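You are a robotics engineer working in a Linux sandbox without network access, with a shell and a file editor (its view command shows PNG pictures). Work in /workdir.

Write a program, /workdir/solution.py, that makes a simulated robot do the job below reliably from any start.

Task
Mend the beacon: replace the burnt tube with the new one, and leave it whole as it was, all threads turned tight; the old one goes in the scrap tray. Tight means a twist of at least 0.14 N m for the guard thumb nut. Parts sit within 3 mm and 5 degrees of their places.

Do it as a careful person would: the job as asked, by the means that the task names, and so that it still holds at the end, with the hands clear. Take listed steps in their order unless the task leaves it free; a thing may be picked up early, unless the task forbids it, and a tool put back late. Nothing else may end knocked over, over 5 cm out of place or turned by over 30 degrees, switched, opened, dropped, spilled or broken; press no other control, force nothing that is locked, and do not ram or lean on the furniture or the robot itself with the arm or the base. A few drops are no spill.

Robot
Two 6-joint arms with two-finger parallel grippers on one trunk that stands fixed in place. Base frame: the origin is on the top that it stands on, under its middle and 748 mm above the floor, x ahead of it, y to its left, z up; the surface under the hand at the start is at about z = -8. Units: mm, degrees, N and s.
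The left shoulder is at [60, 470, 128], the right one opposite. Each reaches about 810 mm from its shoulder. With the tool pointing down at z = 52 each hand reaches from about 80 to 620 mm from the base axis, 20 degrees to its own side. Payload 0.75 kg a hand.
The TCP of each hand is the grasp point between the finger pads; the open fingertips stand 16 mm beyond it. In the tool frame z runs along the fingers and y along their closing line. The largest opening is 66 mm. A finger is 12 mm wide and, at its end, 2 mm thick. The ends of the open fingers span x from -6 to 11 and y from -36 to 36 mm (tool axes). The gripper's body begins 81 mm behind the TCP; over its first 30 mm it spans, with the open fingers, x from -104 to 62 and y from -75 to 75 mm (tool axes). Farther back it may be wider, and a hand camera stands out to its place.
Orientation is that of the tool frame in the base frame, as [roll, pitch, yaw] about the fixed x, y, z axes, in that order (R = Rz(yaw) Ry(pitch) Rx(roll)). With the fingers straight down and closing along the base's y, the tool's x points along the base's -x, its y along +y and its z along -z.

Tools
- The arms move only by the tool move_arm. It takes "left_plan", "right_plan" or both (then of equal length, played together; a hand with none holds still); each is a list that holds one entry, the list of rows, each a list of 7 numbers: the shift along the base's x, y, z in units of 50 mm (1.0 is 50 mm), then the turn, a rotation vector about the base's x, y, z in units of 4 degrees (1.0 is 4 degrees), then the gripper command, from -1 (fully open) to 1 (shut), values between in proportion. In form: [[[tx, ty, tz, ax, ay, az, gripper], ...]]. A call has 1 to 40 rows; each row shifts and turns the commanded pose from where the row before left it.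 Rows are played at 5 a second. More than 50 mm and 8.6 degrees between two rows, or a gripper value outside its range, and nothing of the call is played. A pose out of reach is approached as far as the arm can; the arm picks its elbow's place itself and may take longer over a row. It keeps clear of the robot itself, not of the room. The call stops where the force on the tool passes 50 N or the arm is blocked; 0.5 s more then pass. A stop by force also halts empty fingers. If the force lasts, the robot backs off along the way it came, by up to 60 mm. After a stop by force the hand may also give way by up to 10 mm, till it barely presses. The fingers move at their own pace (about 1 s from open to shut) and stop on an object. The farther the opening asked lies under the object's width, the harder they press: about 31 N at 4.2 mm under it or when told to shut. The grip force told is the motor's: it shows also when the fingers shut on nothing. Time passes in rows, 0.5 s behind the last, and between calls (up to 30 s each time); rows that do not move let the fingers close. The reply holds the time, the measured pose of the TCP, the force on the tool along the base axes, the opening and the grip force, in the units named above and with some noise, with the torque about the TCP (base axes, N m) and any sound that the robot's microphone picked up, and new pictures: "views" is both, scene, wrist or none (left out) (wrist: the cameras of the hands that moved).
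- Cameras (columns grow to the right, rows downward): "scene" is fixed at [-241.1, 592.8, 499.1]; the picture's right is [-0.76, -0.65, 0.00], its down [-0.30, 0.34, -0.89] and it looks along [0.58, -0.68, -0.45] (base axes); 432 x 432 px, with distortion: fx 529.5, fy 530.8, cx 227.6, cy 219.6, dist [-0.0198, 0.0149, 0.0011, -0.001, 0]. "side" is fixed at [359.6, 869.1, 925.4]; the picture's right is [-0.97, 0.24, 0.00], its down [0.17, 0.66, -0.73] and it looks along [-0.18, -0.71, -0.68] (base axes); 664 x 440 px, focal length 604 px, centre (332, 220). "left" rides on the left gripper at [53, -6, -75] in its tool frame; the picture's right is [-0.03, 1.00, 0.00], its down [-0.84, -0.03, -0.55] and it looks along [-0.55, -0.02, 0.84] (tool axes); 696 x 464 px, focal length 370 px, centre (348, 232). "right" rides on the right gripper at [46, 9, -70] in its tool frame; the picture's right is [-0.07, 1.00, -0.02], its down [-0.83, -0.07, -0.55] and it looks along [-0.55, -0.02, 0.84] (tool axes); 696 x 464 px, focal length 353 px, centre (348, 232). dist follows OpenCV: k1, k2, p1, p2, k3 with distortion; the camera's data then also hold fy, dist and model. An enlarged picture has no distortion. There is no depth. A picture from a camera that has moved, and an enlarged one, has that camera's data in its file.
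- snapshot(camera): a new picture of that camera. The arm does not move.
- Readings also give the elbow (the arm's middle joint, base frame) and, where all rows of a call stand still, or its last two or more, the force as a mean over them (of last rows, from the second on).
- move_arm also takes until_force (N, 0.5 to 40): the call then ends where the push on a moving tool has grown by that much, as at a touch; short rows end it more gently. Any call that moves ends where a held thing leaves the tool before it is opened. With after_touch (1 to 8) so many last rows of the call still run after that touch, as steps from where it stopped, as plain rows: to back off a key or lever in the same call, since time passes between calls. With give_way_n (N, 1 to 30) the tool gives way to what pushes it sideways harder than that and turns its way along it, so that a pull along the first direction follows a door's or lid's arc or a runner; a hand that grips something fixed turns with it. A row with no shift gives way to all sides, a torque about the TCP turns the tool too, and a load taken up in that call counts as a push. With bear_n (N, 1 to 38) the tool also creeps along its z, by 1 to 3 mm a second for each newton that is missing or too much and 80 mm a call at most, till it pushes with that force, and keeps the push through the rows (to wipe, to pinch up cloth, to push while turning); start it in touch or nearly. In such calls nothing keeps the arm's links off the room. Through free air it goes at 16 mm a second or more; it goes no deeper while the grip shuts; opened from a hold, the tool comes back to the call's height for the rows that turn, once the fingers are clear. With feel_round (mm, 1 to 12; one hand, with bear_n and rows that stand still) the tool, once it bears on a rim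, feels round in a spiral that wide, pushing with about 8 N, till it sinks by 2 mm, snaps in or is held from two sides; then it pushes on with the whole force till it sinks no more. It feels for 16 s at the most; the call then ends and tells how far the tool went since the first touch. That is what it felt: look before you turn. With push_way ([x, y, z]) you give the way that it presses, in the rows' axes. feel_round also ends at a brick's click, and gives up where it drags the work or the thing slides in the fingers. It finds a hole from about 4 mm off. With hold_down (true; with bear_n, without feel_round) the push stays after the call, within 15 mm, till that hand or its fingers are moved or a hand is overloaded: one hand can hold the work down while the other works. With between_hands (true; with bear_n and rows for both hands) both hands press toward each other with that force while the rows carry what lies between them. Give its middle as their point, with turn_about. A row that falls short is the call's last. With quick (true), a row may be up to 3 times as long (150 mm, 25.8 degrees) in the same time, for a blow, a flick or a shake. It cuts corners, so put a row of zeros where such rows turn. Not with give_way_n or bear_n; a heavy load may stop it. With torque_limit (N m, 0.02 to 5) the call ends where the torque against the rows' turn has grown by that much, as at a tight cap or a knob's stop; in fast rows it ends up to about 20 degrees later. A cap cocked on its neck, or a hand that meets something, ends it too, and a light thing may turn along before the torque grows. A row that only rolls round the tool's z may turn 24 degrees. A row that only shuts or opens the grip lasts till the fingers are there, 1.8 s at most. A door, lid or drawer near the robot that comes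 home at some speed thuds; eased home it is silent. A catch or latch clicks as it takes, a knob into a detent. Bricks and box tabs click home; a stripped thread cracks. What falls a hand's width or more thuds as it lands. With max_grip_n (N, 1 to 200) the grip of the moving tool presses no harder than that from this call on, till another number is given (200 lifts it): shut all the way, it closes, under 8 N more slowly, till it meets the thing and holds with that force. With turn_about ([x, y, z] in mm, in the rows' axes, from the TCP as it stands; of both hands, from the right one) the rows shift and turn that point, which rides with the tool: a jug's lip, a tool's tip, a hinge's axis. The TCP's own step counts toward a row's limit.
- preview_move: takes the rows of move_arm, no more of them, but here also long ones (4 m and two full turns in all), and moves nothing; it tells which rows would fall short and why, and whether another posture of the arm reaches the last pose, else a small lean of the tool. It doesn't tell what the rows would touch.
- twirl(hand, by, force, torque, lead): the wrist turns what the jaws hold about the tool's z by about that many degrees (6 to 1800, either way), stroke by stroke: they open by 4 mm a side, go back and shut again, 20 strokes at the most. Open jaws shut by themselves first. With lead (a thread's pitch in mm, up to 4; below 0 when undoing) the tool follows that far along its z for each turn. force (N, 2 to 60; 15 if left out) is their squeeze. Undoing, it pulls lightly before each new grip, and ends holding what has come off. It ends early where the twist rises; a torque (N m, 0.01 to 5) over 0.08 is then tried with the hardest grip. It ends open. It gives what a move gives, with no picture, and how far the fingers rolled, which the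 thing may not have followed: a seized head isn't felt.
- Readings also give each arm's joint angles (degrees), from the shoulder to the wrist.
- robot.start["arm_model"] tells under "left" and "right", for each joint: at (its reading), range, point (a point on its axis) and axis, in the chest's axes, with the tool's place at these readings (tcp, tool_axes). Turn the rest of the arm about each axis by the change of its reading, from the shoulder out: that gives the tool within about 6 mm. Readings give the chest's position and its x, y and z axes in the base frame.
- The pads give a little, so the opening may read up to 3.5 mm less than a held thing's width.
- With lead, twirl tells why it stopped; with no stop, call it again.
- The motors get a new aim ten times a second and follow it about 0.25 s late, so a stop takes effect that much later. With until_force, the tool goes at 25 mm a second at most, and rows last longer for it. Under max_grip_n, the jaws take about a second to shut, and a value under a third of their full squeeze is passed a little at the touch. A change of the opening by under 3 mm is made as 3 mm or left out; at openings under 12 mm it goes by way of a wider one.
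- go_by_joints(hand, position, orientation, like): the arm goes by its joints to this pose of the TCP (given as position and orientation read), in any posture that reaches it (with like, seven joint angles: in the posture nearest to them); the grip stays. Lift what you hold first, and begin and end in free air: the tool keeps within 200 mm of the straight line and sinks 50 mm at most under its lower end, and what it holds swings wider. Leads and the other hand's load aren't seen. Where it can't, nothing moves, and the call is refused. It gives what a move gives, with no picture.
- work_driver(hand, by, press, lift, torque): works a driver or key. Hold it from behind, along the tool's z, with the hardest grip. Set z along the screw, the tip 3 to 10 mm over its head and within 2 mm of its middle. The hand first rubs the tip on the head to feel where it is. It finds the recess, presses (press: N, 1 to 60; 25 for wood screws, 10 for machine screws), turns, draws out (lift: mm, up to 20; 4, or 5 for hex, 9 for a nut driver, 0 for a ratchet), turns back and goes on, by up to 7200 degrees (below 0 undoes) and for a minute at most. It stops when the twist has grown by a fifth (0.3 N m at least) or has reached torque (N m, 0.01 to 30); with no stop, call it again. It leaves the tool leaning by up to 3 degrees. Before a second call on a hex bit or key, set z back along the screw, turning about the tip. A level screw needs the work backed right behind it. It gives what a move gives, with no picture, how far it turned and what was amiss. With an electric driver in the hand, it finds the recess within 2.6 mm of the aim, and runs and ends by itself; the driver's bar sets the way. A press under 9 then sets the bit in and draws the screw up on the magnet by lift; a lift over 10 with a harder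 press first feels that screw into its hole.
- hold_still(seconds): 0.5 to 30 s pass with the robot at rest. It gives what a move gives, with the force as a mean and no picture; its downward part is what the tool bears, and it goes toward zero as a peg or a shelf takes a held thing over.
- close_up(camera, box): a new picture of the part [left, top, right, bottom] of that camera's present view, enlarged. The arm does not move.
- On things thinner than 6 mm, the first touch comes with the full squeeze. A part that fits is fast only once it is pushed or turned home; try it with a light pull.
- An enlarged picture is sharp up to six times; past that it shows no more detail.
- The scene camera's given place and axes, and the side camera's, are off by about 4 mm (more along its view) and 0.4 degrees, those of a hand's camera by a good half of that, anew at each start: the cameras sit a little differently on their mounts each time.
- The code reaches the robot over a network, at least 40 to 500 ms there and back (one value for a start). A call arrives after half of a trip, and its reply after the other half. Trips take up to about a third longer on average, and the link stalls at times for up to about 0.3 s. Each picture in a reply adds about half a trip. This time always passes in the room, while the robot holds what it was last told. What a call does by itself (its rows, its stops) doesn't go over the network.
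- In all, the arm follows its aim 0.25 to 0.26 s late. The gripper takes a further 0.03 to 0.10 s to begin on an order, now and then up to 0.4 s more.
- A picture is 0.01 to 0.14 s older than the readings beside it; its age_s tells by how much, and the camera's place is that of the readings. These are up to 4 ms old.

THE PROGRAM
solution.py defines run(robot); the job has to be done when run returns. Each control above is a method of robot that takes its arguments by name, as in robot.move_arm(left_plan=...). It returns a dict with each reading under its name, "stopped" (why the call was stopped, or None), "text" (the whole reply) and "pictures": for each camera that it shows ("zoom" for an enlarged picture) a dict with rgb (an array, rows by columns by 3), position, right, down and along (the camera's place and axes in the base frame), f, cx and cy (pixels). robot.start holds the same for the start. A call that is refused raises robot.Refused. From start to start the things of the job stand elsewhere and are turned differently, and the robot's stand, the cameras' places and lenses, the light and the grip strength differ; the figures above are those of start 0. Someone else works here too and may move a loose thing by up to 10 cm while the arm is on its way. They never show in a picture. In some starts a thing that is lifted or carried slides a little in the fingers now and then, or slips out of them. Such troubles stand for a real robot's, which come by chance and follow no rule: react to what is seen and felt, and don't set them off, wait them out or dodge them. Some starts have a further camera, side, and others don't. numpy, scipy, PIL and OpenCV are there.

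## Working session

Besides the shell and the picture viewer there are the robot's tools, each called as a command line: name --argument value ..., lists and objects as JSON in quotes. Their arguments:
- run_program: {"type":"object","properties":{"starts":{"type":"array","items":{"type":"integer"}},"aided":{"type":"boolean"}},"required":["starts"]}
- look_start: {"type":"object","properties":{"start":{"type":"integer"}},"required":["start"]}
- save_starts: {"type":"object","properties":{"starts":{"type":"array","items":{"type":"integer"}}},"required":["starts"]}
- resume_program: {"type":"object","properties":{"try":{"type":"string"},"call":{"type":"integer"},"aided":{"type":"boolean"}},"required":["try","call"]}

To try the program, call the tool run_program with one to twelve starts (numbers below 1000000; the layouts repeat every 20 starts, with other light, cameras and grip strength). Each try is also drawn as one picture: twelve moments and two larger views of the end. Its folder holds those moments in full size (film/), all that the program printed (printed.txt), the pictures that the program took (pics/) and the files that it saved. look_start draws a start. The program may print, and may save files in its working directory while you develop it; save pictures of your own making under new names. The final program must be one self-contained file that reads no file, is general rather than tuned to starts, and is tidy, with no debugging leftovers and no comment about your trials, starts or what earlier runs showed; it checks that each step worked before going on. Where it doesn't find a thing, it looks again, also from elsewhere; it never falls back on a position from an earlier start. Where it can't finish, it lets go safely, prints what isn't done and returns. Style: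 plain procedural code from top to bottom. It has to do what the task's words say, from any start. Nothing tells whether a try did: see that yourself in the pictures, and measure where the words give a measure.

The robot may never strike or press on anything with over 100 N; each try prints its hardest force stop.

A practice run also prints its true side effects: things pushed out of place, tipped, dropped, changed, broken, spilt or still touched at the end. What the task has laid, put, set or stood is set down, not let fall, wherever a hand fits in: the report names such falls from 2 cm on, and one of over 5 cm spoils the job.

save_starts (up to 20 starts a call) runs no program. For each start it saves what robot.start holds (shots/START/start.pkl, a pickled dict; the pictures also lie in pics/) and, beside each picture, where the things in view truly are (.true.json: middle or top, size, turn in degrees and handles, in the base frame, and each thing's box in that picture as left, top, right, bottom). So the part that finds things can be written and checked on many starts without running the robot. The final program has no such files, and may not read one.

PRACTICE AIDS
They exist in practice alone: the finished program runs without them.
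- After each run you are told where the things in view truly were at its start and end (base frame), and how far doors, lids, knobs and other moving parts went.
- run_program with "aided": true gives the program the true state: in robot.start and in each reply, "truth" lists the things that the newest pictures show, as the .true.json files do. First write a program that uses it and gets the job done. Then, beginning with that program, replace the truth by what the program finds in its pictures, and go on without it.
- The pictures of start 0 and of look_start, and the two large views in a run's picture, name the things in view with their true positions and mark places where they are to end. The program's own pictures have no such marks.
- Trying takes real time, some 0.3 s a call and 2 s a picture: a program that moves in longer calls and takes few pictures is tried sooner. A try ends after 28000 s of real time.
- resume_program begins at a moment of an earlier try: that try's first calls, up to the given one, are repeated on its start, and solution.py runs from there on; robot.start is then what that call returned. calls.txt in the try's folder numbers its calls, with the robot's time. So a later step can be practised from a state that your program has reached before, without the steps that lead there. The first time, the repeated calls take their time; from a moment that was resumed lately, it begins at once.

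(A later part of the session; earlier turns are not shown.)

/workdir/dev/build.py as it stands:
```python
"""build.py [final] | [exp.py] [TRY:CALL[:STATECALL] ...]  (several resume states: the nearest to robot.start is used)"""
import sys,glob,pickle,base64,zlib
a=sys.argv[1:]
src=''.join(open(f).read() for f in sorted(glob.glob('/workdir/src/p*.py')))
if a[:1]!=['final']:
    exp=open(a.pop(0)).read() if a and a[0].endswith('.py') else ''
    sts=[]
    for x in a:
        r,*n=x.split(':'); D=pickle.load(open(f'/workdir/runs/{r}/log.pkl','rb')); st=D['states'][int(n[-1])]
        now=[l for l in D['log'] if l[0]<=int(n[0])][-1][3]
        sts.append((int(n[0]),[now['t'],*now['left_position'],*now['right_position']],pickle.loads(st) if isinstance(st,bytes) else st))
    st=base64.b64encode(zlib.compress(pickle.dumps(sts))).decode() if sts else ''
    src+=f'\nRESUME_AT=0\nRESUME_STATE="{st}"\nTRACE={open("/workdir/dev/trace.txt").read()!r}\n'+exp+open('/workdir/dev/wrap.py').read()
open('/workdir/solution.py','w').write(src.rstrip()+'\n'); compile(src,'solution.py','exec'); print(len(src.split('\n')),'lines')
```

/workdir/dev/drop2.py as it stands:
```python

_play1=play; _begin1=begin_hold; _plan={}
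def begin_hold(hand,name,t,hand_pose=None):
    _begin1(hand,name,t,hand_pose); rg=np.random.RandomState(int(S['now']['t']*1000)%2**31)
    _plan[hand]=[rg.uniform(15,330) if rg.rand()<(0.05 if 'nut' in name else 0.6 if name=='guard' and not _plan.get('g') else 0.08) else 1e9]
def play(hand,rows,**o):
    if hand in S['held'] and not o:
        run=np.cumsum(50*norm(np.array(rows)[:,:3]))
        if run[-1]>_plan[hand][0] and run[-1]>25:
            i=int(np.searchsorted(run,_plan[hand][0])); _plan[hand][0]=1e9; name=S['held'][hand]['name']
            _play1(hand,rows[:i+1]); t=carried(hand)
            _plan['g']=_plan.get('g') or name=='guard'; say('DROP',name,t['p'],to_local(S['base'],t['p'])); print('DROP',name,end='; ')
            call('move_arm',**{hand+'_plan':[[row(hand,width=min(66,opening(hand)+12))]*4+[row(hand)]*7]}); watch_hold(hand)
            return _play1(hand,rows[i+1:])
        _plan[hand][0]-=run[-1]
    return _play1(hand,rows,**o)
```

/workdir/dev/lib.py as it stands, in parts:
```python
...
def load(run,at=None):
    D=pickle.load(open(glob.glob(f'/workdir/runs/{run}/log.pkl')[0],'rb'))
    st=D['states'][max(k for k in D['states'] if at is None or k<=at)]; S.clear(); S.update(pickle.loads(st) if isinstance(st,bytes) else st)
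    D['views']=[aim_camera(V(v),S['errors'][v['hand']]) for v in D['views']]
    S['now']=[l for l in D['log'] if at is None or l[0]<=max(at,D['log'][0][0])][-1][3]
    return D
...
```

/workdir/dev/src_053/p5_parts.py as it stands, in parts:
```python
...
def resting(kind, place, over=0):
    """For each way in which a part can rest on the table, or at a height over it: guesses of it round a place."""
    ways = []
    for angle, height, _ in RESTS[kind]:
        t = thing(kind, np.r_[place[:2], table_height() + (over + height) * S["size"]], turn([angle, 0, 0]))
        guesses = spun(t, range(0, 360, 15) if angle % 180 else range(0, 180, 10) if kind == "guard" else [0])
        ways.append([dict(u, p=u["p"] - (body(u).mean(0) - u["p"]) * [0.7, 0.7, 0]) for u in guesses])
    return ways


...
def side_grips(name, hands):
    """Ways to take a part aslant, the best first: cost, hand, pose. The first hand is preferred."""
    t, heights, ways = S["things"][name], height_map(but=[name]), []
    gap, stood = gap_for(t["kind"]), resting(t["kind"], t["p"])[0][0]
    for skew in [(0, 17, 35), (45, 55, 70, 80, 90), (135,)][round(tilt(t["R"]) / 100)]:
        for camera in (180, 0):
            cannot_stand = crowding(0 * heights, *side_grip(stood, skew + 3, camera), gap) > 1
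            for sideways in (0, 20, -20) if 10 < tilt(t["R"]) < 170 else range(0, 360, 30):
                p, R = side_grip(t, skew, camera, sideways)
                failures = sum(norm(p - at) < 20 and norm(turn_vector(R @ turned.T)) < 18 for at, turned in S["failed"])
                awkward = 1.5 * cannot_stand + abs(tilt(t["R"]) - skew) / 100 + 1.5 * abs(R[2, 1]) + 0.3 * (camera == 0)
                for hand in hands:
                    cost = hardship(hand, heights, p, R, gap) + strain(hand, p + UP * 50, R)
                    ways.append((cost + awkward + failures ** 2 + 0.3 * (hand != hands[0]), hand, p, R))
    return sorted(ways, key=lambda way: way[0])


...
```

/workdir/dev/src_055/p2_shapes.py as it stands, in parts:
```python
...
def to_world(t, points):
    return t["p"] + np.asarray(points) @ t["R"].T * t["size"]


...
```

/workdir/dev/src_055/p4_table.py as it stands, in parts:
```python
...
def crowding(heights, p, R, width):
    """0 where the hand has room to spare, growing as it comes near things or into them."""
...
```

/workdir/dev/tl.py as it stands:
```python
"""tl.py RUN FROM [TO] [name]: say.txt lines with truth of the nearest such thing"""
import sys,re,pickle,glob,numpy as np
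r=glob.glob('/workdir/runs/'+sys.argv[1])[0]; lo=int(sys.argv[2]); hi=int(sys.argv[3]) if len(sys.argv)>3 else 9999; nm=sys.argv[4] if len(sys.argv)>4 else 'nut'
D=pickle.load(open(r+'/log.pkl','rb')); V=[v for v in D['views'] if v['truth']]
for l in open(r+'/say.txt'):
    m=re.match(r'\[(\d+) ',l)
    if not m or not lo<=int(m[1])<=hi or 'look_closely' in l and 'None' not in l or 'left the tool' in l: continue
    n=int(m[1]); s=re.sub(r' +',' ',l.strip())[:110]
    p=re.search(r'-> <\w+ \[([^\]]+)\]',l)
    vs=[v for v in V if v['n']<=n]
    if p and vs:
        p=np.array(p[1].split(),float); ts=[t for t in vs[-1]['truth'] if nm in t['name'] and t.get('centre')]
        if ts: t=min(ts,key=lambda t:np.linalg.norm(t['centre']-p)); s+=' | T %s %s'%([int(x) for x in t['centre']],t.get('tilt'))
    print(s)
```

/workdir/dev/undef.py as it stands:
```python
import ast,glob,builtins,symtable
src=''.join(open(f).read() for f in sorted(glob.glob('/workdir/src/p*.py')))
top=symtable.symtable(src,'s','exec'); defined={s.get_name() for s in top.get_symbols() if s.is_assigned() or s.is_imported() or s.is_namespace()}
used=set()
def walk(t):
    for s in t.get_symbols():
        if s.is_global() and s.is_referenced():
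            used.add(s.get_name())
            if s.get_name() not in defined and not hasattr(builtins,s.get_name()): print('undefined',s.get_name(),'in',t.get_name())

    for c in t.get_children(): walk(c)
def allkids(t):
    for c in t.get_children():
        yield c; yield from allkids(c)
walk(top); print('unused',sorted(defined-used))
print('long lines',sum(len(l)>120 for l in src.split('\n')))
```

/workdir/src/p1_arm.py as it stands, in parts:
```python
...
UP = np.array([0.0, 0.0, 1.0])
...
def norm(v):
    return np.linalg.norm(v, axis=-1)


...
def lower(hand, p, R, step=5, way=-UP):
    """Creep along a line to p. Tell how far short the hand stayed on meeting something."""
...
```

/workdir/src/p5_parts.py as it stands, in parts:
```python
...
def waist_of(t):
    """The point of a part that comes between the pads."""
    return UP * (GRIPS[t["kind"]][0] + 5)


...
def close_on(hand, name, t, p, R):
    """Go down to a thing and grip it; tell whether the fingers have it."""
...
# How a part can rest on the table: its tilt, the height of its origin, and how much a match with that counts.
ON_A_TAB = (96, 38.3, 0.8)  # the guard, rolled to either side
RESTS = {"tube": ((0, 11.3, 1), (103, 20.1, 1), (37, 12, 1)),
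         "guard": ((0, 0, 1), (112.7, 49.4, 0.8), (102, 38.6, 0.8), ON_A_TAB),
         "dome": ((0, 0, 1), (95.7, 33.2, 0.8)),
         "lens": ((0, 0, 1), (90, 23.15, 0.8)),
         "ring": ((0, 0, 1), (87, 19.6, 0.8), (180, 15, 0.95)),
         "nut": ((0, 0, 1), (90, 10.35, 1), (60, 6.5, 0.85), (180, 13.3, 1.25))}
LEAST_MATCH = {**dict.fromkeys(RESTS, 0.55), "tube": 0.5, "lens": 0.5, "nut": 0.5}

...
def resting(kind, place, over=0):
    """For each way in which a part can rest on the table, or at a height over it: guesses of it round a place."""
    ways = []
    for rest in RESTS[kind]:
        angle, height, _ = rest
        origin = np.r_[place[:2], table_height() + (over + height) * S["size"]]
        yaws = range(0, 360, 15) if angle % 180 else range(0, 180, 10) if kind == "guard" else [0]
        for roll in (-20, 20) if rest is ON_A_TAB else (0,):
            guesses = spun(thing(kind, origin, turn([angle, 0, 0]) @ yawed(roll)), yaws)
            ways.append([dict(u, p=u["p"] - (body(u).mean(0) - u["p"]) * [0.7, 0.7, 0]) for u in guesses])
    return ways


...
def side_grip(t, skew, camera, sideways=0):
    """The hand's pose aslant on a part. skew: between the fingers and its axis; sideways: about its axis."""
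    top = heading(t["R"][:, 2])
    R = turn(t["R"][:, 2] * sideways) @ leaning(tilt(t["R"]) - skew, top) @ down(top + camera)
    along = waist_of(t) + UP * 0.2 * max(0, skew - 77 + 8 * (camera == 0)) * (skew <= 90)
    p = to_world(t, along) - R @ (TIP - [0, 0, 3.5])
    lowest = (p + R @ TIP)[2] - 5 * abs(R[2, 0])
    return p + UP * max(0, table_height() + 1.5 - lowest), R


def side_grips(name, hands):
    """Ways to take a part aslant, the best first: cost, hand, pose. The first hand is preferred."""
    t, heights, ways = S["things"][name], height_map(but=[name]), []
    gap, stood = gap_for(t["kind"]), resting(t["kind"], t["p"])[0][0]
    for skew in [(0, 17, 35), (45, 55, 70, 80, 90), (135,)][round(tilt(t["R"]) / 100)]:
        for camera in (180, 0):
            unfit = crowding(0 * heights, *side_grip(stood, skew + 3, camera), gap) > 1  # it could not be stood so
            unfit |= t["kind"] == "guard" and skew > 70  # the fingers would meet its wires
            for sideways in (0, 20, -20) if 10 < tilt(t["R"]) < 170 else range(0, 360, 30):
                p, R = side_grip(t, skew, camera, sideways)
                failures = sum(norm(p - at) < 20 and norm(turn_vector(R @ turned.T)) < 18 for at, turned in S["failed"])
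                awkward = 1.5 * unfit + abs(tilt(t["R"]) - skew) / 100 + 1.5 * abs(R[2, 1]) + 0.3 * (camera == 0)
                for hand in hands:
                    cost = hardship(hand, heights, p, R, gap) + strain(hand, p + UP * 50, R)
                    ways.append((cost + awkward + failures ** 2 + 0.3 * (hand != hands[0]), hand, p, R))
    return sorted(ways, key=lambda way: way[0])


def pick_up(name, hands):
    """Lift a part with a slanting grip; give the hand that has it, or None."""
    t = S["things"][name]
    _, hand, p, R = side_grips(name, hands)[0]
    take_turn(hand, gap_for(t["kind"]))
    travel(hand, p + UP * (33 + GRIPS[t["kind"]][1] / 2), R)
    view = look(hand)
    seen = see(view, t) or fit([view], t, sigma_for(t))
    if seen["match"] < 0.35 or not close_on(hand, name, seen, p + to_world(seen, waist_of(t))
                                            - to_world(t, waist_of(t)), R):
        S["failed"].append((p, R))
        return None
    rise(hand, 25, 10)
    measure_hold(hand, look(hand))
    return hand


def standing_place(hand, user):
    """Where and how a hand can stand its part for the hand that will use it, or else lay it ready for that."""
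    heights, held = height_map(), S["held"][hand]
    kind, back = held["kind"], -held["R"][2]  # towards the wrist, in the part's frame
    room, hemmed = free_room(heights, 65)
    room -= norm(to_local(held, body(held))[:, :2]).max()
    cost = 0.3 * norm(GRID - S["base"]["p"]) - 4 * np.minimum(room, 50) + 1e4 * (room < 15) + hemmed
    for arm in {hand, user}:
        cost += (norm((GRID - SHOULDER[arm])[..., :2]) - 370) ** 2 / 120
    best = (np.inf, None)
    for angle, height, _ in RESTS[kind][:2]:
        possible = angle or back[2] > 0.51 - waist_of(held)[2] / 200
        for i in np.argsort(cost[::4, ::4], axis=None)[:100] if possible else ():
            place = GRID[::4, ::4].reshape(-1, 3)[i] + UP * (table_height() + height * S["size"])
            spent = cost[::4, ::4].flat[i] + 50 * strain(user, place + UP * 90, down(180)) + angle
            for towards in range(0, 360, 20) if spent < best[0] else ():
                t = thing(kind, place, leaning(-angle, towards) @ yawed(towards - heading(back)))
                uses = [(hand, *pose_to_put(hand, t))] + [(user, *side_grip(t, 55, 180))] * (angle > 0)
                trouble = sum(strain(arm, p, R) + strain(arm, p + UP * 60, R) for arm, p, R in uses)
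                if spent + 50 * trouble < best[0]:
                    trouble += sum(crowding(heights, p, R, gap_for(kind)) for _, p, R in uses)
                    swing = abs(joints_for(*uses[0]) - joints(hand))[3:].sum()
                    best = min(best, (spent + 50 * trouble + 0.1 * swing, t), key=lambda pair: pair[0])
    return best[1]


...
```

View /workdir/dev/t.png

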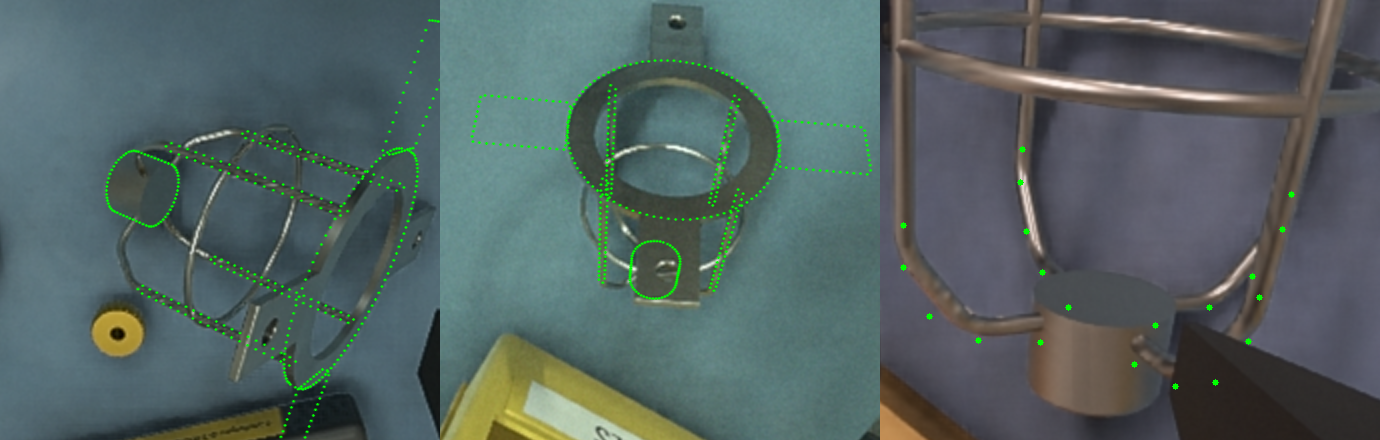

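```bash
cd /workdir && python - <<'E'
import sys; sys.path.insert(0,'dev'); from ed import *
sub('''ON_A_TAB = (96, 38.3, 0.8)  # the guard, rolled to either side
''','')
sub('(102, 38.6, 0.8), ON_A_TAB),','(96, 38.3, 0.8), (124, 60.4, 0.8)),')
sub('''LEAST_MATCH = {''','''ROLLS = {("guard", 96): (-20, 20), ("guard", 124): (90,)}  # about its axis, where it rests on a tab
LEAST_MATCH = {''')
sub('''    for rest in RESTS[kind]:
        angle, height, _ = rest
''','''    for angle, height, _ in RESTS[kind]:
''')
sub('for roll in (-20, 20) if rest is ON_A_TAB else (0,):','for roll in ROLLS.get((kind, angle), (0,)):')
sub('''            unfit = crowding(0 * heights, *side_grip(stood, skew + 3, camera), gap) > 1  # it could not be stood so
            unfit |= t["kind"] == "guard" and skew > 70  # the fingers would meet its wires
''','''            cannot_stand = crowding(0 * heights, *side_grip(stood, skew + 3, camera), gap) > 1
''')
sub('awkward = 1.5 * unfit +','awkward = 1.5 * cannot_stand +')
sub('''    along = waist_of(t) + UP * 0.2 * max(0, skew - 77 + 8 * (camera == 0)) * (skew <= 90)
''','''    along = waist_of(t) + UP * 0.2 * max(0, skew - 77 + 8 * (camera == 0)) * (skew <= 90)
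    along += UP * 3 * (t["kind"] == "guard")  # clear of its wires
''')
sub('''    if seen["match"] < 0.35 or not close_on(hand, name, seen, p + to_world(seen, waist_of(t))
                                            - to_world(t, waist_of(t)), R):
''','''    at = p + to_world(seen, waist_of(t)) - to_world(t, waist_of(t))
    if t["kind"] == "guard":  # its wires are in the way from above
        lower(hand, at + t["R"][:, 2] * [14, 14, 0], R, 12)
    if seen["match"] < 0.35 or not close_on(hand, name, seen, at, R):
''')
sub('0.51 - waist_of(held)[2] / 200','0.55 - waist_of(held)[2] / 125')
E
python dev/undef.py; grep -h "DROP\|thud" runs/057_start169/say.txt runs/057_start164/say.txt runs/057_start163/say.txt runs/057_start161/say.txt| cut -c1-120; python dev/tl.py 057_start164 150 380 nut | grep -v "MARK\|real" | cut -c1-135 | uniq -f2 -c | head -40; python - <<'E'
exec(open('/workdir/dev/lib.py').read())
for r in sorted(glob.glob('runs/05[0137]_*/log.pkl')):
    D=pickle.load(open(r,'rb')); last={}; out=[]
    for v in D['views']:
        for t in v['truth'] or []:
            if t['name'] in('leaflet','fuse bin','alarm clock','spare tube holder') and t.get('centre'):
                c=np.array(t['centre'])
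                if t['name'] in last and norm(c-last[t['name']][1])>2.5: out.append((t['name'],last[t['name']][0],v['n'],(c-last[t['name']][1]).astype(int).tolist()))
                last[t['name']]=v['n'],c
    if out: print(r.split('/')[1],out)
E
```

```text
unused ['bar', 'run']
long lines 0
[350 760s] DROP second nut [250.06 156.78  98.51] [-95.72  90.32  70.25]
[351 764s]   ! thud  [0.06, 0.05]
[637 1276s] DROP burnt tube [201.38 -69.53 147.82] [146.89 135.69 120.05]
[638 1280s]   ! thud  [0.07, -0.01]
[216 381s] DROP first nut [262.51 189.79 119.84] [83.39 72.57 92.58]
[217 386s]   ! thud  [-0.05, -0.08]
[267 481s] DROP first nut [182.86 183.31 147.56] [ 18.04  24.13 120.81]
[295 546s] DROP first nut [160.79 269.02 128.84] [-47.14  86.34 101.75]
[296 550s]   ! thud  [0.02, -0.1]
[315 620s] DROP guard [340.11 204.85 116.92] [-183.04  132.01   87.69]
[316 624s]   ! thud  [0.01, 0.07]
[700 1324s] DROP burnt tube [ 272.61 -124.27  119.36] [134.17  12.66  90.83]
[701 1328s]   ! thud  [0.05, -0.06]
[458 890s] DROP second nut [ 282.71 -116.5   138.35] [103.85   8.93 109.78]
[459 894s]   ! thud  [0.02, -0.01]
      1 [191 352s] spin(left -1) -> 4.69
      1 [214 378s] lift_nut(left first nut) -> True
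      1 [214 378s] turn_off(left first nut <nut [205.6 147.2 36.4] yaw -29.5 tilt 0.2 m 0.93>) -> True
      1 [216 381s] DROP first nut [262.51 189.79 119.84] [83.39 72.57 92.58]
      1 [217 386s] ! thud [-0.05, -0.08]
      1 [222 392s] look_closely(left first nut) -> None
      1 [232 430s] find(left first nut) -> <nut [300.5 148.8 8.2] yaw 84.7 tilt 89.2 m 0.80> | T [304, 150, 6] 90
      1 [253 463s] find(left first nut) -> <nut [298.3 197.7 7.7] yaw 83.4 tilt 93.2 m 0.87> | T [302, 200, 6] 90
      1 [265 478s] pick_up(first nut (left right)) -> left
      1 [267 481s] DROP first nut [182.86 183.31 147.56] [ 18.04 24.13 120.81]
      1 [271 489s] look_closely(left first nut) -> None
      1 [280 526s] find(left first nut) -> <nut [238.2 302.5 11.9] yaw -0.0 tilt 179.9 m 0.86> | T [235, 304, 4] 180
      1 [293 542s] pick_up(first nut (left right)) -> left
      1 [295 546s] DROP first nut [160.79 269.02 128.84] [-47.14 86.34 101.75]
      1 [296 550s] ! thud [0.02, -0.1]
     12 [299 554s] look_closely(left first nut) -> None
057_start163 [('leaflet', 337, 347, [7, -1, 0])]
057_start164 [('leaflet', 265, 271, [3, 1, 0]), ('fuse bin', 365, 370, [21, 5, 0])]
```

```bash
cd /workdir && python - <<'E'
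exec(open('/workdir/dev/lib.py').read())
for r,n in (('057_start169',637),('054_start136',517)):
    D=load(r); last=None
    for l in D['log']:
        if l[0]>=n-3:
            for t in (l[3].get('truth') or []) if l[1]=='snapshot' else []:
                if t['name']=='burnt tube' and t['centre']!=last: last=t['centre']; print(r,l[0],last,t.get('tilt'))
            if l[3].get('heard') and l[0]<n+3: print(l[3]['heard'])
E
python dev/tl.py 057_start169 637 800 burnt | grep -v "MARK\|real" | cut -c1-135 | uniq -f2 -c | head -20; sed -i "s/(0.05 if 'nut' in name else 0.6 if name=='guard' and not _plan.get('g') else 0.08)/(0.3*(not _plan.get('n')) if 'nut' in name else 0.8*(not _plan.get('g')) if name=='guard' else 0.0)/; s/say('DROP'/_plan['n']=_plan.get('n') or 'nut' in name; say('DROP'/; s/uniform(15,330)/uniform(15,300)/" dev/drop2.py; python dev/build.py dev/drop2.py
```

```text
pop
pop
pop
pop
thud
thud
057_start169 642 [7.0, -62.0, 13.0] 102
pop
pop
pop
pop
pop
pop
054_start136 522 [-62.0, -345.0, 12.0] 103
      1 [637 1276s] DROP burnt tube [201.38 -69.53 147.82] [146.89 135.69 120.05]
      1 [638 1280s] ! thud [0.07, -0.01]
      1 [642 1287s] find_tray(right) -> ({..})
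     11 [644 1290s] look_closely(right burnt tube) -> None
      1 [710 1481s] find(right burnt tube) -> <tube [323.8 109.6 17.2] yaw 148.8 tilt 102.4 m 0.66>
      1 [714 1489s] pick_up(burnt tube (right)) -> None
     12 [718 1496s] look_closely(right burnt tube) -> None
2304 lines
```

run_program --starts '[171,172,173,174,175,176,177,178,179,182,186,188]' --aided true

```text
start 171: the program ran to its end; ended at 2108 s after 1396 calls; force stops 0; side effects: none; picture: runs/058_start171/film.png
truly, at the start (base frame, mm): beacon base middle [186.0, 166.0, 24.0], turned -29.0 degrees; new tube middle [338.0, 211.0, 11.0], turned 32.0 degrees; amber dome middle [186.0, 166.0, 67.0], turned -29.0 degrees; wire guard middle [186.0, 166.0, 81.0], turned -29.0 degrees; guard thumb nut middle [134.0, 195.0, 46.0], turned 172.0 degrees; guard thumb nut middle [238.0, 137.0, 45.0], turned 85.0 degrees; scrap top [249.0, -52.0, 0.0], turned -121.0 degrees; alarm clock middle [438.0, -503.0, 68.0], turned -100.0 degrees; spare tube holder middle [365.0, 357.0, 6.0], turned -71.0 degrees; fuse bin middle [562.0, 530.0, 59.0], turned -97.0 degrees
truly, at the end (base frame, mm): beacon base middle [201.0, 181.0, 24.0], turned -5.0 degrees; new tube middle [201.0, 181.0, 50.0], turned -5.0 degrees; amber dome middle [201.0, 181.0, 67.0], turned -7.0 degrees; wire guard middle [201.0, 181.0, 81.0], turned -5.0 degrees; guard thumb nut middle [142.0, 187.0, 45.0], turned 169.0 degrees; guard thumb nut middle [260.0, 176.0, 45.0], turned -3.0 degrees; burnt tube middle [232.0, -43.0, 15.0], turned 64.0 degrees; scrap top [248.0, -50.0, 0.0], turned -121.0 degrees; spare tube holder middle [365.0, 357.0, 6.0], turned -71.0 degrees; alarm clock middle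 [438.0, -503.0, 68.0], turned -100.0 degrees; fuse bin middle [562.0, 530.0, 59.0], turned -97.0 degrees; scrap tray middle [248.0, -50.0, 13.0], turned -121.0 degrees
DROP first nut; DROP guard;

start 172: the program ran to its end; ended at 2071 s after 1342 calls; force stops 0; side effects: none; picture: runs/058_start172/film.png
truly, at the start (base frame, mm): beacon base middle [226.0, 201.0, 22.0], turned -91.0 degrees; new tube middle [236.0, 483.0, 9.0], turned 43.0 degrees; amber dome middle [226.0, 201.0, 64.0], turned -91.0 degrees; wire guard middle [226.0, 201.0, 78.0], turned -91.0 degrees; guard thumb nut middle [228.0, 260.0, 42.0], turned -91.0 degrees; guard thumb nut middle [225.0, 143.0, 44.0], turned -55.0 degrees; scrap top [193.0, 9.0, -2.0], turned -158.0 degrees; spare tube holder middle [290.0, 399.0, 32.0], turned -138.0 degrees; alarm clock middle [649.0, -322.0, 75.0], turned -82.0 degrees; fuse bin middle [440.0, 617.0, 54.0], turned -95.0 degrees; leaflet middle [513.0, 115.0, 123.0], turned -77.0 degrees
truly, at the end (base frame, mm): beacon base middle [238.0, 205.0, 22.0], turned -95.0 degrees; new tube middle [238.0, 205.0, 47.0], turned -95.0 degrees; amber dome middle [236.0, 205.0, 64.0], turned -96.0 degrees; wire guard middle [238.0, 205.0, 78.0], turned 85.0 degrees; guard thumb nut middle [242.0, 263.0, 42.0], turned -12.0 degrees; guard thumb nut middle [233.0, 147.0, 42.0], turned 102.0 degrees; burnt tube middle [176.0, -9.0, 13.0], turned -175.0 degrees; scrap top [194.0, 6.0, -2.0], turned -159.0 degrees; spare tube holder middle [290.0, 399.0, 32.0], turned -138.0 degrees; fuse bin middle [440.0, 617.0, 54.0], turned -95.0 degrees; leaflet middle [513.0, 115.0, 123.0], turned -77.0 degrees; alarm clock middle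 [649.0, -322.0, 75.0], turned -82.0 degrees
DROP first nut; DROP guard;

start 173: the program ran to its end; ended at 2323 s after 1652 calls; force stops 0; side effects: none; picture: runs/058_start173/film.png
truly, at the start (base frame, mm): beacon base middle [201.0, 54.0, 25.0], turned -129.0 degrees; new tube middle [185.0, 324.0, 12.0], turned 40.0 degrees; amber dome middle [201.0, 54.0, 69.0], turned -129.0 degrees; wire guard middle [201.0, 54.0, 83.0], turned -129.0 degrees; guard thumb nut middle [239.0, 101.0, 46.0], turned -129.0 degrees; guard thumb nut middle [163.0, 7.0, 46.0], turned -129.0 degrees; scrap top [381.0, -252.0, 1.0], turned -86.0 degrees; leaflet middle [567.0, -15.0, 135.0], turned -94.0 degrees; scrap tray middle [381.0, -252.0, 15.0], turned -86.0 degrees; spare tube holder middle [452.0, 353.0, 36.0], turned -52.0 degrees
truly, at the end (base frame, mm): beacon base middle [193.0, 63.0, 25.0], turned -136.0 degrees; new tube middle [193.0, 63.0, 51.0], turned -136.0 degrees; amber dome middle [193.0, 63.0, 69.0], turned -134.0 degrees; wire guard middle [194.0, 62.0, 83.0], turned 44.0 degrees; guard thumb nut middle [236.0, 105.0, 46.0], turned 115.0 degrees; guard thumb nut middle [150.0, 21.0, 46.0], turned 154.0 degrees; burnt tube middle [388.0, -241.0, 28.0], turned -23.0 degrees; scrap top [381.0, -252.0, 1.0], turned -86.0 degrees; spare tube holder middle [452.0, 353.0, 36.0], turned -52.0 degrees; scrap tray middle [381.0, -252.0, 15.0], turned -86.0 degrees; alarm clock middle [522.0, -498.0, 70.0], turned -89.0 degrees; fuse bin middle [605.0, 526.0, 61.0], turned -44.0 degrees
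DROP guard;

start 174: the program ran to its end; ended at 856 s after 431 calls; force stops 0; side effects: beacon guard on the floor; picture: runs/058_start174/film.png
truly, at the start (base frame, mm): beacon base middle [298.0, 183.0, 24.0], turned -96.0 degrees; new tube middle [368.0, -45.0, 11.0], turned -76.0 degrees; amber dome middle [298.0, 183.0, 69.0], turned -95.0 degrees; wire guard middle [298.0, 183.0, 83.0], turned -96.0 degrees; guard thumb nut middle [305.0, 244.0, 47.0], turned 127.0 degrees; guard thumb nut middle [291.0, 121.0, 45.0], turned -96.0 degrees; scrap top [305.0, -173.0, -2.0], turned -64.0 degrees; spare tube holder middle [478.0, 242.0, 5.0], turned -123.0 degrees; alarm clock middle [546.0, -604.0, 67.0], turned -112.0 degrees; scrap tray middle [305.0, -173.0, 11.0], turned -64.0 degrees; fuse bin middle [613.0, 464.0, 56.0], turned -91.0 degrees
truly, at the end (base frame, mm): beacon base middle [292.0, 181.0, 24.0], turned -98.0 degrees; new tube middle [126.0, 108.0, 27.0], turned -11.0 degrees; amber dome middle [291.0, 180.0, 69.0], turned -93.0 degrees; wire guard middle [-206.0, 600.0, -711.0], turned -40.0 degrees; guard thumb nut middle [193.0, 220.0, 2.0], turned 134.0 degrees; guard thumb nut middle [180.0, 160.0, 2.0], turned 30.0 degrees; scrap top [305.0, -173.0, -2.0], turned -64.0 degrees; scrap tray middle [305.0, -173.0, 11.0], turned -64.0 degrees; spare tube holder middle [478.0, 242.0, 5.0], turned -123.0 degrees; leaflet middle [576.0, -124.0, 125.0], turned -103.0 degrees; fuse bin middle [613.0, 464.0, 56.0], turned -91.0 degrees; alarm clock middle [546.0, -604.0, 67.0], turned -112.0 degrees
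DROP guard; Stopped by RuntimeError('the guard was not found'). Not done: take off the guard; take off the dome; take off the lens; take off the ring; put the burnt tube in the tray; put on the new tube; put on the ring; put on the lens; put on the dome; put on the guard; turn the first nut tight; turn the second nut tight

start 175: the program ran to its end; ended at 2085 s after 1370 calls; force stops 0; side effects: none; picture: runs/058_start175/film.png
truly, at the start (base frame, mm): beacon base middle [161.0, 46.0, 24.0], turned -65.0 degrees; new tube middle [30.0, 231.0, 11.0], turned -118.0 degrees; amber dome middle [160.0, 47.0, 68.0], turned -65.0 degrees; wire guard middle [160.0, 47.0, 81.0], turned -65.0 degrees; guard thumb nut middle [135.0, 100.0, 46.0], turned -108.0 degrees; guard thumb nut middle [186.0, -8.0, 45.0], turned 107.0 degrees; scrap top [185.0, -234.0, 0.0], turned -89.0 degrees; leaflet middle [380.0, -4.0, 131.0], turned -91.0 degrees; spare tube holder middle [267.0, 336.0, 35.0], turned -23.0 degrees; scrap tray middle [185.0, -234.0, 15.0], turned -89.0 degrees; alarm clock middle [384.0, -496.0, 77.0], turned -122.0 degrees; fuse bin middle [402.0, 544.0, 62.0], turned -93.0 degrees
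truly, at the end (base frame, mm): beacon base middle [154.0, 44.0, 24.0], turned -66.0 degrees; new tube middle [154.0, 44.0, 50.0], turned -66.0 degrees; amber dome middle [155.0, 45.0, 68.0], turned -65.0 degrees; wire guard middle [154.0, 45.0, 81.0], turned -66.0 degrees; guard thumb nut middle [129.0, 98.0, 45.0], turned 77.0 degrees; guard thumb nut middle [178.0, -10.0, 45.0], turned -13.0 degrees; burnt tube middle [188.0, -231.0, 28.0], turned 48.0 degrees; scrap top [186.0, -234.0, 0.0], turned -89.0 degrees; spare tube holder middle [267.0, 336.0, 35.0], turned -23.0 degrees; alarm clock middle [384.0, -496.0, 77.0], turned -122.0 degrees; fuse bin middle [402.0, 544.0, 62.0], turned -93.0 degrees; scrap tray middle [186.0, -234.0, 15.0], turned -89.0 degrees; leaflet middle [380.0, -4.0, 131.0], turned -91.0 degrees
DROP first nut;

start 176: the program ran to its end; ended at 1198 s after 703 calls; force stops 0; side effects: none; picture: runs/058_start176/film.png
truly, at the start (base frame, mm): beacon base middle [218.0, 113.0, 24.0], turned -48.0 degrees; new tube middle [133.0, 236.0, 12.0], turned -66.0 degrees; amber dome middle [218.0, 113.0, 67.0], turned -48.0 degrees; wire guard middle [218.0, 113.0, 80.0], turned -48.0 degrees; guard thumb nut middle [179.0, 156.0, 45.0], turned -37.0 degrees; guard thumb nut middle [258.0, 70.0, 46.0], turned 98.0 degrees; scrap top [345.0, -169.0, 1.0], turned -81.0 degrees; leaflet middle [470.0, 123.0, 132.0], turned -76.0 degrees; scrap tray middle [345.0, -169.0, 14.0], turned -81.0 degrees; spare tube holder middle [234.0, 424.0, 6.0], turned -100.0 degrees; alarm clock middle [629.0, -299.0, 70.0], turned -49.0 degrees
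truly, at the end (base frame, mm): beacon base middle [219.0, 114.0, 24.0], turned -49.0 degrees; new tube middle [-103.0, 250.0, 12.0], turned 97.0 degrees; reflector ring middle [239.0, 249.0, 4.0], turned -48.0 degrees; clear inner lens middle [118.0, 235.0, 26.0], turned -49.0 degrees; amber dome middle [327.0, 25.0, 33.0], turned -49.0 degrees; wire guard middle [-75.0, 162.0, 42.0], turned 90.0 degrees; guard thumb nut middle [158.0, 25.0, 3.0], turned 85.0 degrees; guard thumb nut middle [282.0, 191.0, 3.0], turned 3.0 degrees; burnt tube middle [354.0, -178.0, 16.0], turned -145.0 degrees; scrap top [345.0, -169.0, 1.0], turned -81.0 degrees; spare tube holder middle [234.0, 424.0, 6.0], turned -100.0 degrees; scrap tray middle [345.0, -169.0, 14.0], turned -81.0 degrees; leaflet middle [470.0, 123.0, 132.0], turned -76.0 degrees; fuse bin middle [336.0, 659.0, 63.0], turned -128.0 degrees; alarm clock middle [629.0, -299.0, 70.0], turned -49.0 degrees
DROP guard; Stopped by RuntimeError('the new tube was not found'). Not done: put on the new tube; put on the ring; put on the lens; put on the dome; put on the guard; turn the first nut tight; turn the second nut tight

start 177: the program ran to its end; ended at 2216 s after 1490 calls; force stops 0; side effects: none; picture: runs/058_start177/film.png
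truly, at the start (base frame, mm): beacon base middle [252.0, -43.0, 23.0], turned -84.0 degrees; new tube middle [137.0, 144.0, 10.0], turned 125.0 degrees; amber dome middle [253.0, -42.0, 67.0], turned -84.0 degrees; wire guard middle [252.0, -43.0, 80.0], turned -84.0 degrees; guard thumb nut middle [246.0, 17.0, 46.0], turned -19.0 degrees; guard thumb nut middle [258.0, -102.0, 45.0], turned -142.0 degrees; scrap top [343.0, -207.0, -1.0], turned -78.0 degrees; leaflet middle [472.0, 129.0, 132.0], turned -87.0 degrees; scrap tray middle [343.0, -207.0, 12.0], turned -78.0 degrees; alarm clock middle [516.0, -434.0, 71.0], turned -66.0 degrees; spare tube holder middle [293.0, 387.0, 5.0], turned -80.0 degrees
truly, at the end (base frame, mm): beacon base middle [262.0, -42.0, 23.0], turned -84.0 degrees; new tube middle [262.0, -42.0, 49.0], turned -84.0 degrees; amber dome middle [261.0, -44.0, 67.0], turned -85.0 degrees; wire guard middle [262.0, -43.0, 80.0], turned 95.0 degrees; guard thumb nut middle [256.0, 17.0, 44.0], turned -11.0 degrees; guard thumb nut middle [268.0, -102.0, 44.0], turned -65.0 degrees; burnt tube middle [341.0, -199.0, 26.0], turned 82.0 degrees; scrap top [344.0, -205.0, -1.0], turned -78.0 degrees; spare tube holder middle [293.0, 387.0, 5.0], turned -80.0 degrees; scrap tray middle [344.0, -205.0, 12.0], turned -78.0 degrees; alarm clock middle [516.0, -434.0, 71.0], turned -66.0 degrees; leaflet middle [472.0, 129.0, 132.0], turned -87.0 degrees; fuse bin middle [434.0, 599.0, 56.0], turned -57.0 degrees
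DROP first nut; DROP guard;

start 178: the program ran to its end; ended at 2501 s after 1391 calls; force stops 0; side effects: none; picture: runs/058_start178/film.png
truly, at the start (base frame, mm): beacon base middle [208.0, 59.0, 23.0], turned -45.0 degrees; new tube middle [404.0, 43.0, 11.0], turned -44.0 degrees; amber dome middle [208.0, 59.0, 65.0], turned -45.0 degrees; wire guard middle [208.0, 59.0, 78.0], turned -45.0 degrees; guard thumb nut middle [168.0, 100.0, 43.0], turned -45.0 degrees; guard thumb nut middle [249.0, 18.0, 43.0], turned -45.0 degrees; scrap top [318.0, -140.0, 0.0], turned -84.0 degrees; spare tube holder middle [309.0, 200.0, 33.0], turned -18.0 degrees; scrap tray middle [318.0, -140.0, 14.0], turned -84.0 degrees; leaflet middle [579.0, -47.0, 135.0], turned -90.0 degrees; fuse bin middle [543.0, 412.0, 62.0], turned -87.0 degrees
truly, at the end (base frame, mm): beacon base middle [214.0, 38.0, 23.0], turned -89.0 degrees; new tube middle [214.0, 38.0, 48.0], turned -89.0 degrees; amber dome middle [214.0, 37.0, 65.0], turned -91.0 degrees; wire guard middle [215.0, 37.0, 78.0], turned -89.0 degrees; guard thumb nut middle [213.0, 95.0, 43.0], turned 120.0 degrees; guard thumb nut middle [216.0, -20.0, 43.0], turned -157.0 degrees; burnt tube middle [309.0, -120.0, 26.0], turned 92.0 degrees; scrap top [319.0, -139.0, 0.0], turned -84.0 degrees; spare tube holder middle [309.0, 200.0, 33.0], turned -18.0 degrees; fuse bin middle [543.0, 412.0, 62.0], turned -87.0 degrees; scrap tray middle [319.0, -139.0, 14.0], turned -84.0 degrees
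DROP guard; DROP first nut;

start 179: the program ran to its end; ended at 1693 s after 835 calls; force stops 0; side effects: beacon tube on the floor; picture: runs/058_start179/film.png
truly, at the start (base frame, mm): beacon base middle [207.0, 67.0, 26.0], turned -116.0 degrees; new tube middle [317.0, 383.0, 13.0], turned -135.0 degrees; amber dome middle [207.0, 67.0, 69.0], turned -116.0 degrees; wire guard middle [207.0, 67.0, 82.0], turned -116.0 degrees; guard thumb nut middle [232.0, 120.0, 46.0], turned -116.0 degrees; guard thumb nut middle [181.0, 14.0, 47.0], turned -98.0 degrees; scrap top [204.0, -252.0, 2.0], turned -109.0 degrees; leaflet middle [433.0, -11.0, 129.0], turned -104.0 degrees; spare tube holder middle [317.0, 250.0, 36.0], turned -168.0 degrees; scrap tray middle [204.0, -252.0, 15.0], turned -109.0 degrees
truly, at the end (base frame, mm): beacon base middle [204.0, 64.0, 26.0], turned -131.0 degrees; new tube middle [-858.0, -224.0, -726.0], turned -77.0 degrees; reflector ring middle [169.0, 198.0, 5.0], turned -125.0 degrees; clear inner lens middle [-50.0, 160.0, 28.0], turned -130.0 degrees; amber dome middle [115.0, 251.0, 35.0], turned -130.0 degrees; wire guard middle [311.0, 344.0, 44.0], turned -28.0 degrees; guard thumb nut middle [122.0, 123.0, 5.0], turned -19.0 degrees; guard thumb nut middle [281.0, 177.0, 5.0], turned -143.0 degrees; burnt tube middle [212.0, -263.0, 17.0], turned -4.0 degrees; scrap top [206.0, -251.0, 2.0], turned -109.0 degrees; spare tube holder middle [317.0, 250.0, 36.0], turned -168.0 degrees; alarm clock middle [333.0, -520.0, 80.0], turned -174.0 degrees; scrap tray middle [206.0, -251.0, 15.0], turned -109.0 degrees; fuse bin middle [556.0, 496.0, 58.0], turned -109.0 degrees; leaflet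 middle [433.0, -11.0, 129.0], turned -104.0 degrees
DROP second nut; DROP guard; Stopped by RuntimeError("the new tube's stripe was not found"). Not done: put on the new tube; put on the ring; put on the lens; put on the dome; put on the guard; turn the first nut tight; turn the second nut tight

start 182: the program ran to its end; ended at 1930 s after 1283 calls; force stops 0; side effects: none; picture: runs/058_start182/film.png
truly, at the start (base frame, mm): beacon base middle [157.0, 206.0, 25.0], turned -96.0 degrees; new tube middle [434.0, 434.0, 13.0], turned -146.0 degrees; amber dome middle [157.0, 206.0, 67.0], turned -96.0 degrees; wire guard middle [157.0, 206.0, 80.0], turned -96.0 degrees; guard thumb nut middle [163.0, 263.0, 46.0], turned 36.0 degrees; guard thumb nut middle [152.0, 148.0, 46.0], turned 144.0 degrees; scrap top [406.0, -192.0, 2.0], turned -71.0 degrees; leaflet middle [521.0, 130.0, 134.0], turned -86.0 degrees; spare tube holder middle [334.0, 418.0, 7.0], turned -121.0 degrees; scrap tray middle [406.0, -192.0, 17.0], turned -71.0 degrees; fuse bin middle [490.0, 631.0, 65.0], turned -90.0 degrees
truly, at the end (base frame, mm): beacon base middle [176.0, 197.0, 25.0], turned -101.0 degrees; new tube middle [176.0, 197.0, 50.0], turned -101.0 degrees; amber dome middle [178.0, 197.0, 67.0], turned -100.0 degrees; wire guard middle [177.0, 197.0, 80.0], turned -101.0 degrees; guard thumb nut middle [187.0, 253.0, 45.0], turned -162.0 degrees; guard thumb nut middle [165.0, 140.0, 45.0], turned 69.0 degrees; burnt tube middle [408.0, -183.0, 29.0], turned 72.0 degrees; scrap top [406.0, -193.0, 2.0], turned -71.0 degrees; spare tube holder middle [334.0, 418.0, 7.0], turned -121.0 degrees; scrap tray middle [406.0, -193.0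, 17.0], turned -71.0 degrees; leaflet middle [522.0, 130.0, 134.0], turned -86.0 degrees; fuse bin middle [490.0, 631.0, 65.0], turned -90.0 degrees; alarm clock middle [652.0, -440.0, 75.0], turned -127.0 degrees
DROP guard; DROP first nut;

start 186: the program ran to its end; ended at 2312 s after 1289 calls; force stops 0; side effects: none; picture: runs/058_start186/film.png
truly, at the start (base frame, mm): beacon base middle [175.0, 117.0, 25.0], turned -92.0 degrees; new tube middle [346.0, 324.0, 12.0], turned 132.0 degrees; amber dome middle [174.0, 116.0, 69.0], turned -92.0 degrees; wire guard middle [175.0, 117.0, 82.0], turned -92.0 degrees; guard thumb nut middle [177.0, 177.0, 46.0], turned -92.0 degrees; guard thumb nut middle [172.0, 57.0, 47.0], turned 20.0 degrees; scrap top [215.0, -211.0, 0.0], turned 97.0 degrees; alarm clock middle [464.0, -557.0, 73.0], turned -57.0 degrees; fuse bin middle [519.0, 437.0, 54.0], turned -85.0 degrees; leaflet middle [453.0, -165.0, 128.0], turned -101.0 degrees; scrap tray middle [215.0, -211.0, 14.0], turned 97.0 degrees; spare tube holder middle [335.0, 176.0, 6.0], turned -125.0 degrees
truly, at the end (base frame, mm): beacon base middle [159.0, 111.0, 25.0], turned -85.0 degrees; new tube middle [159.0, 111.0, 51.0], turned -85.0 degrees; amber dome middle [158.0, 112.0, 69.0], turned -81.0 degrees; wire guard middle [160.0, 112.0, 82.0], turned -85.0 degrees; guard thumb nut middle [154.0, 170.0, 46.0], turned -62.0 degrees; guard thumb nut middle [165.0, 51.0, 46.0], turned -68.0 degrees; burnt tube middle [216.0, -211.0, 28.0], turned -41.0 degrees; scrap top [215.0, -210.0, 0.0], turned 97.0 degrees; leaflet middle [453.0, -165.0, 128.0], turned -101.0 degrees; fuse bin middle [519.0, 437.0, 54.0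], turned -85.0 degrees; scrap tray middle [215.0, -210.0, 14.0], turned 97.0 degrees; spare tube holder middle [336.0, 177.0, 6.0], turned -126.0 degrees; alarm clock middle [464.0, -557.0, 73.0], turned -57.0 degrees
DROP guard; DROP first nut;

start 188: the program ran to its end; ended at 2152 s after 1400 calls; force stops 0; side effects: none; picture: runs/058_start188/film.png
truly, at the start (base frame, mm): beacon base middle [245.0, 81.0, 18.0], turned -133.0 degrees; new tube middle [259.0, 218.0, 6.0], turned 61.0 degrees; amber dome middle [245.0, 81.0, 60.0], turned -133.0 degrees; wire guard middle [245.0, 81.0, 73.0], turned -133.0 degrees; guard thumb nut middle [285.0, 123.0, 38.0], turned -133.0 degrees; guard thumb nut middle [205.0, 39.0, 39.0], turned 12.0 degrees; scrap top [359.0, -204.0, -5.0], turned -88.0 degrees; scrap tray middle [359.0, -204.0, 10.0], turned -88.0 degrees; leaflet middle [550.0, 124.0, 128.0], turned -94.0 degrees; spare tube holder middle [374.0, 439.0, 0.0], turned -133.0 degrees; alarm clock middle [633.0, -384.0, 71.0], turned -93.0 degrees
truly, at the end (base frame, mm): beacon base middle [239.0, 87.0, 18.0], turned -133.0 degrees; new tube middle [239.0, 87.0, 43.0], turned -133.0 degrees; amber dome middle [240.0, 86.0, 60.0], turned -135.0 degrees; wire guard middle [239.0, 86.0, 73.0], turned -133.0 degrees; guard thumb nut middle [279.0, 129.0, 38.0], turned 140.0 degrees; guard thumb nut middle [199.0, 45.0, 38.0], turned 153.0 degrees; burnt tube middle [363.0, -198.0, 22.0], turned 48.0 degrees; scrap top [361.0, -202.0, -5.0], turned -88.0 degrees; spare tube holder middle [374.0, 439.0, 0.0], turned -133.0 degrees; scrap tray middle [361.0, -202.0, 10.0], turned -88.0 degrees; leaflet middle [550.0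, 124.0, 128.0], turned -94.0 degrees; fuse bin middle [534.0, 586.0, 49.0], turned -48.0 degrees; alarm clock middle [633.0, -384.0, 71.0], turned -93.0 degrees
DROP first nut; DROP guard;
```

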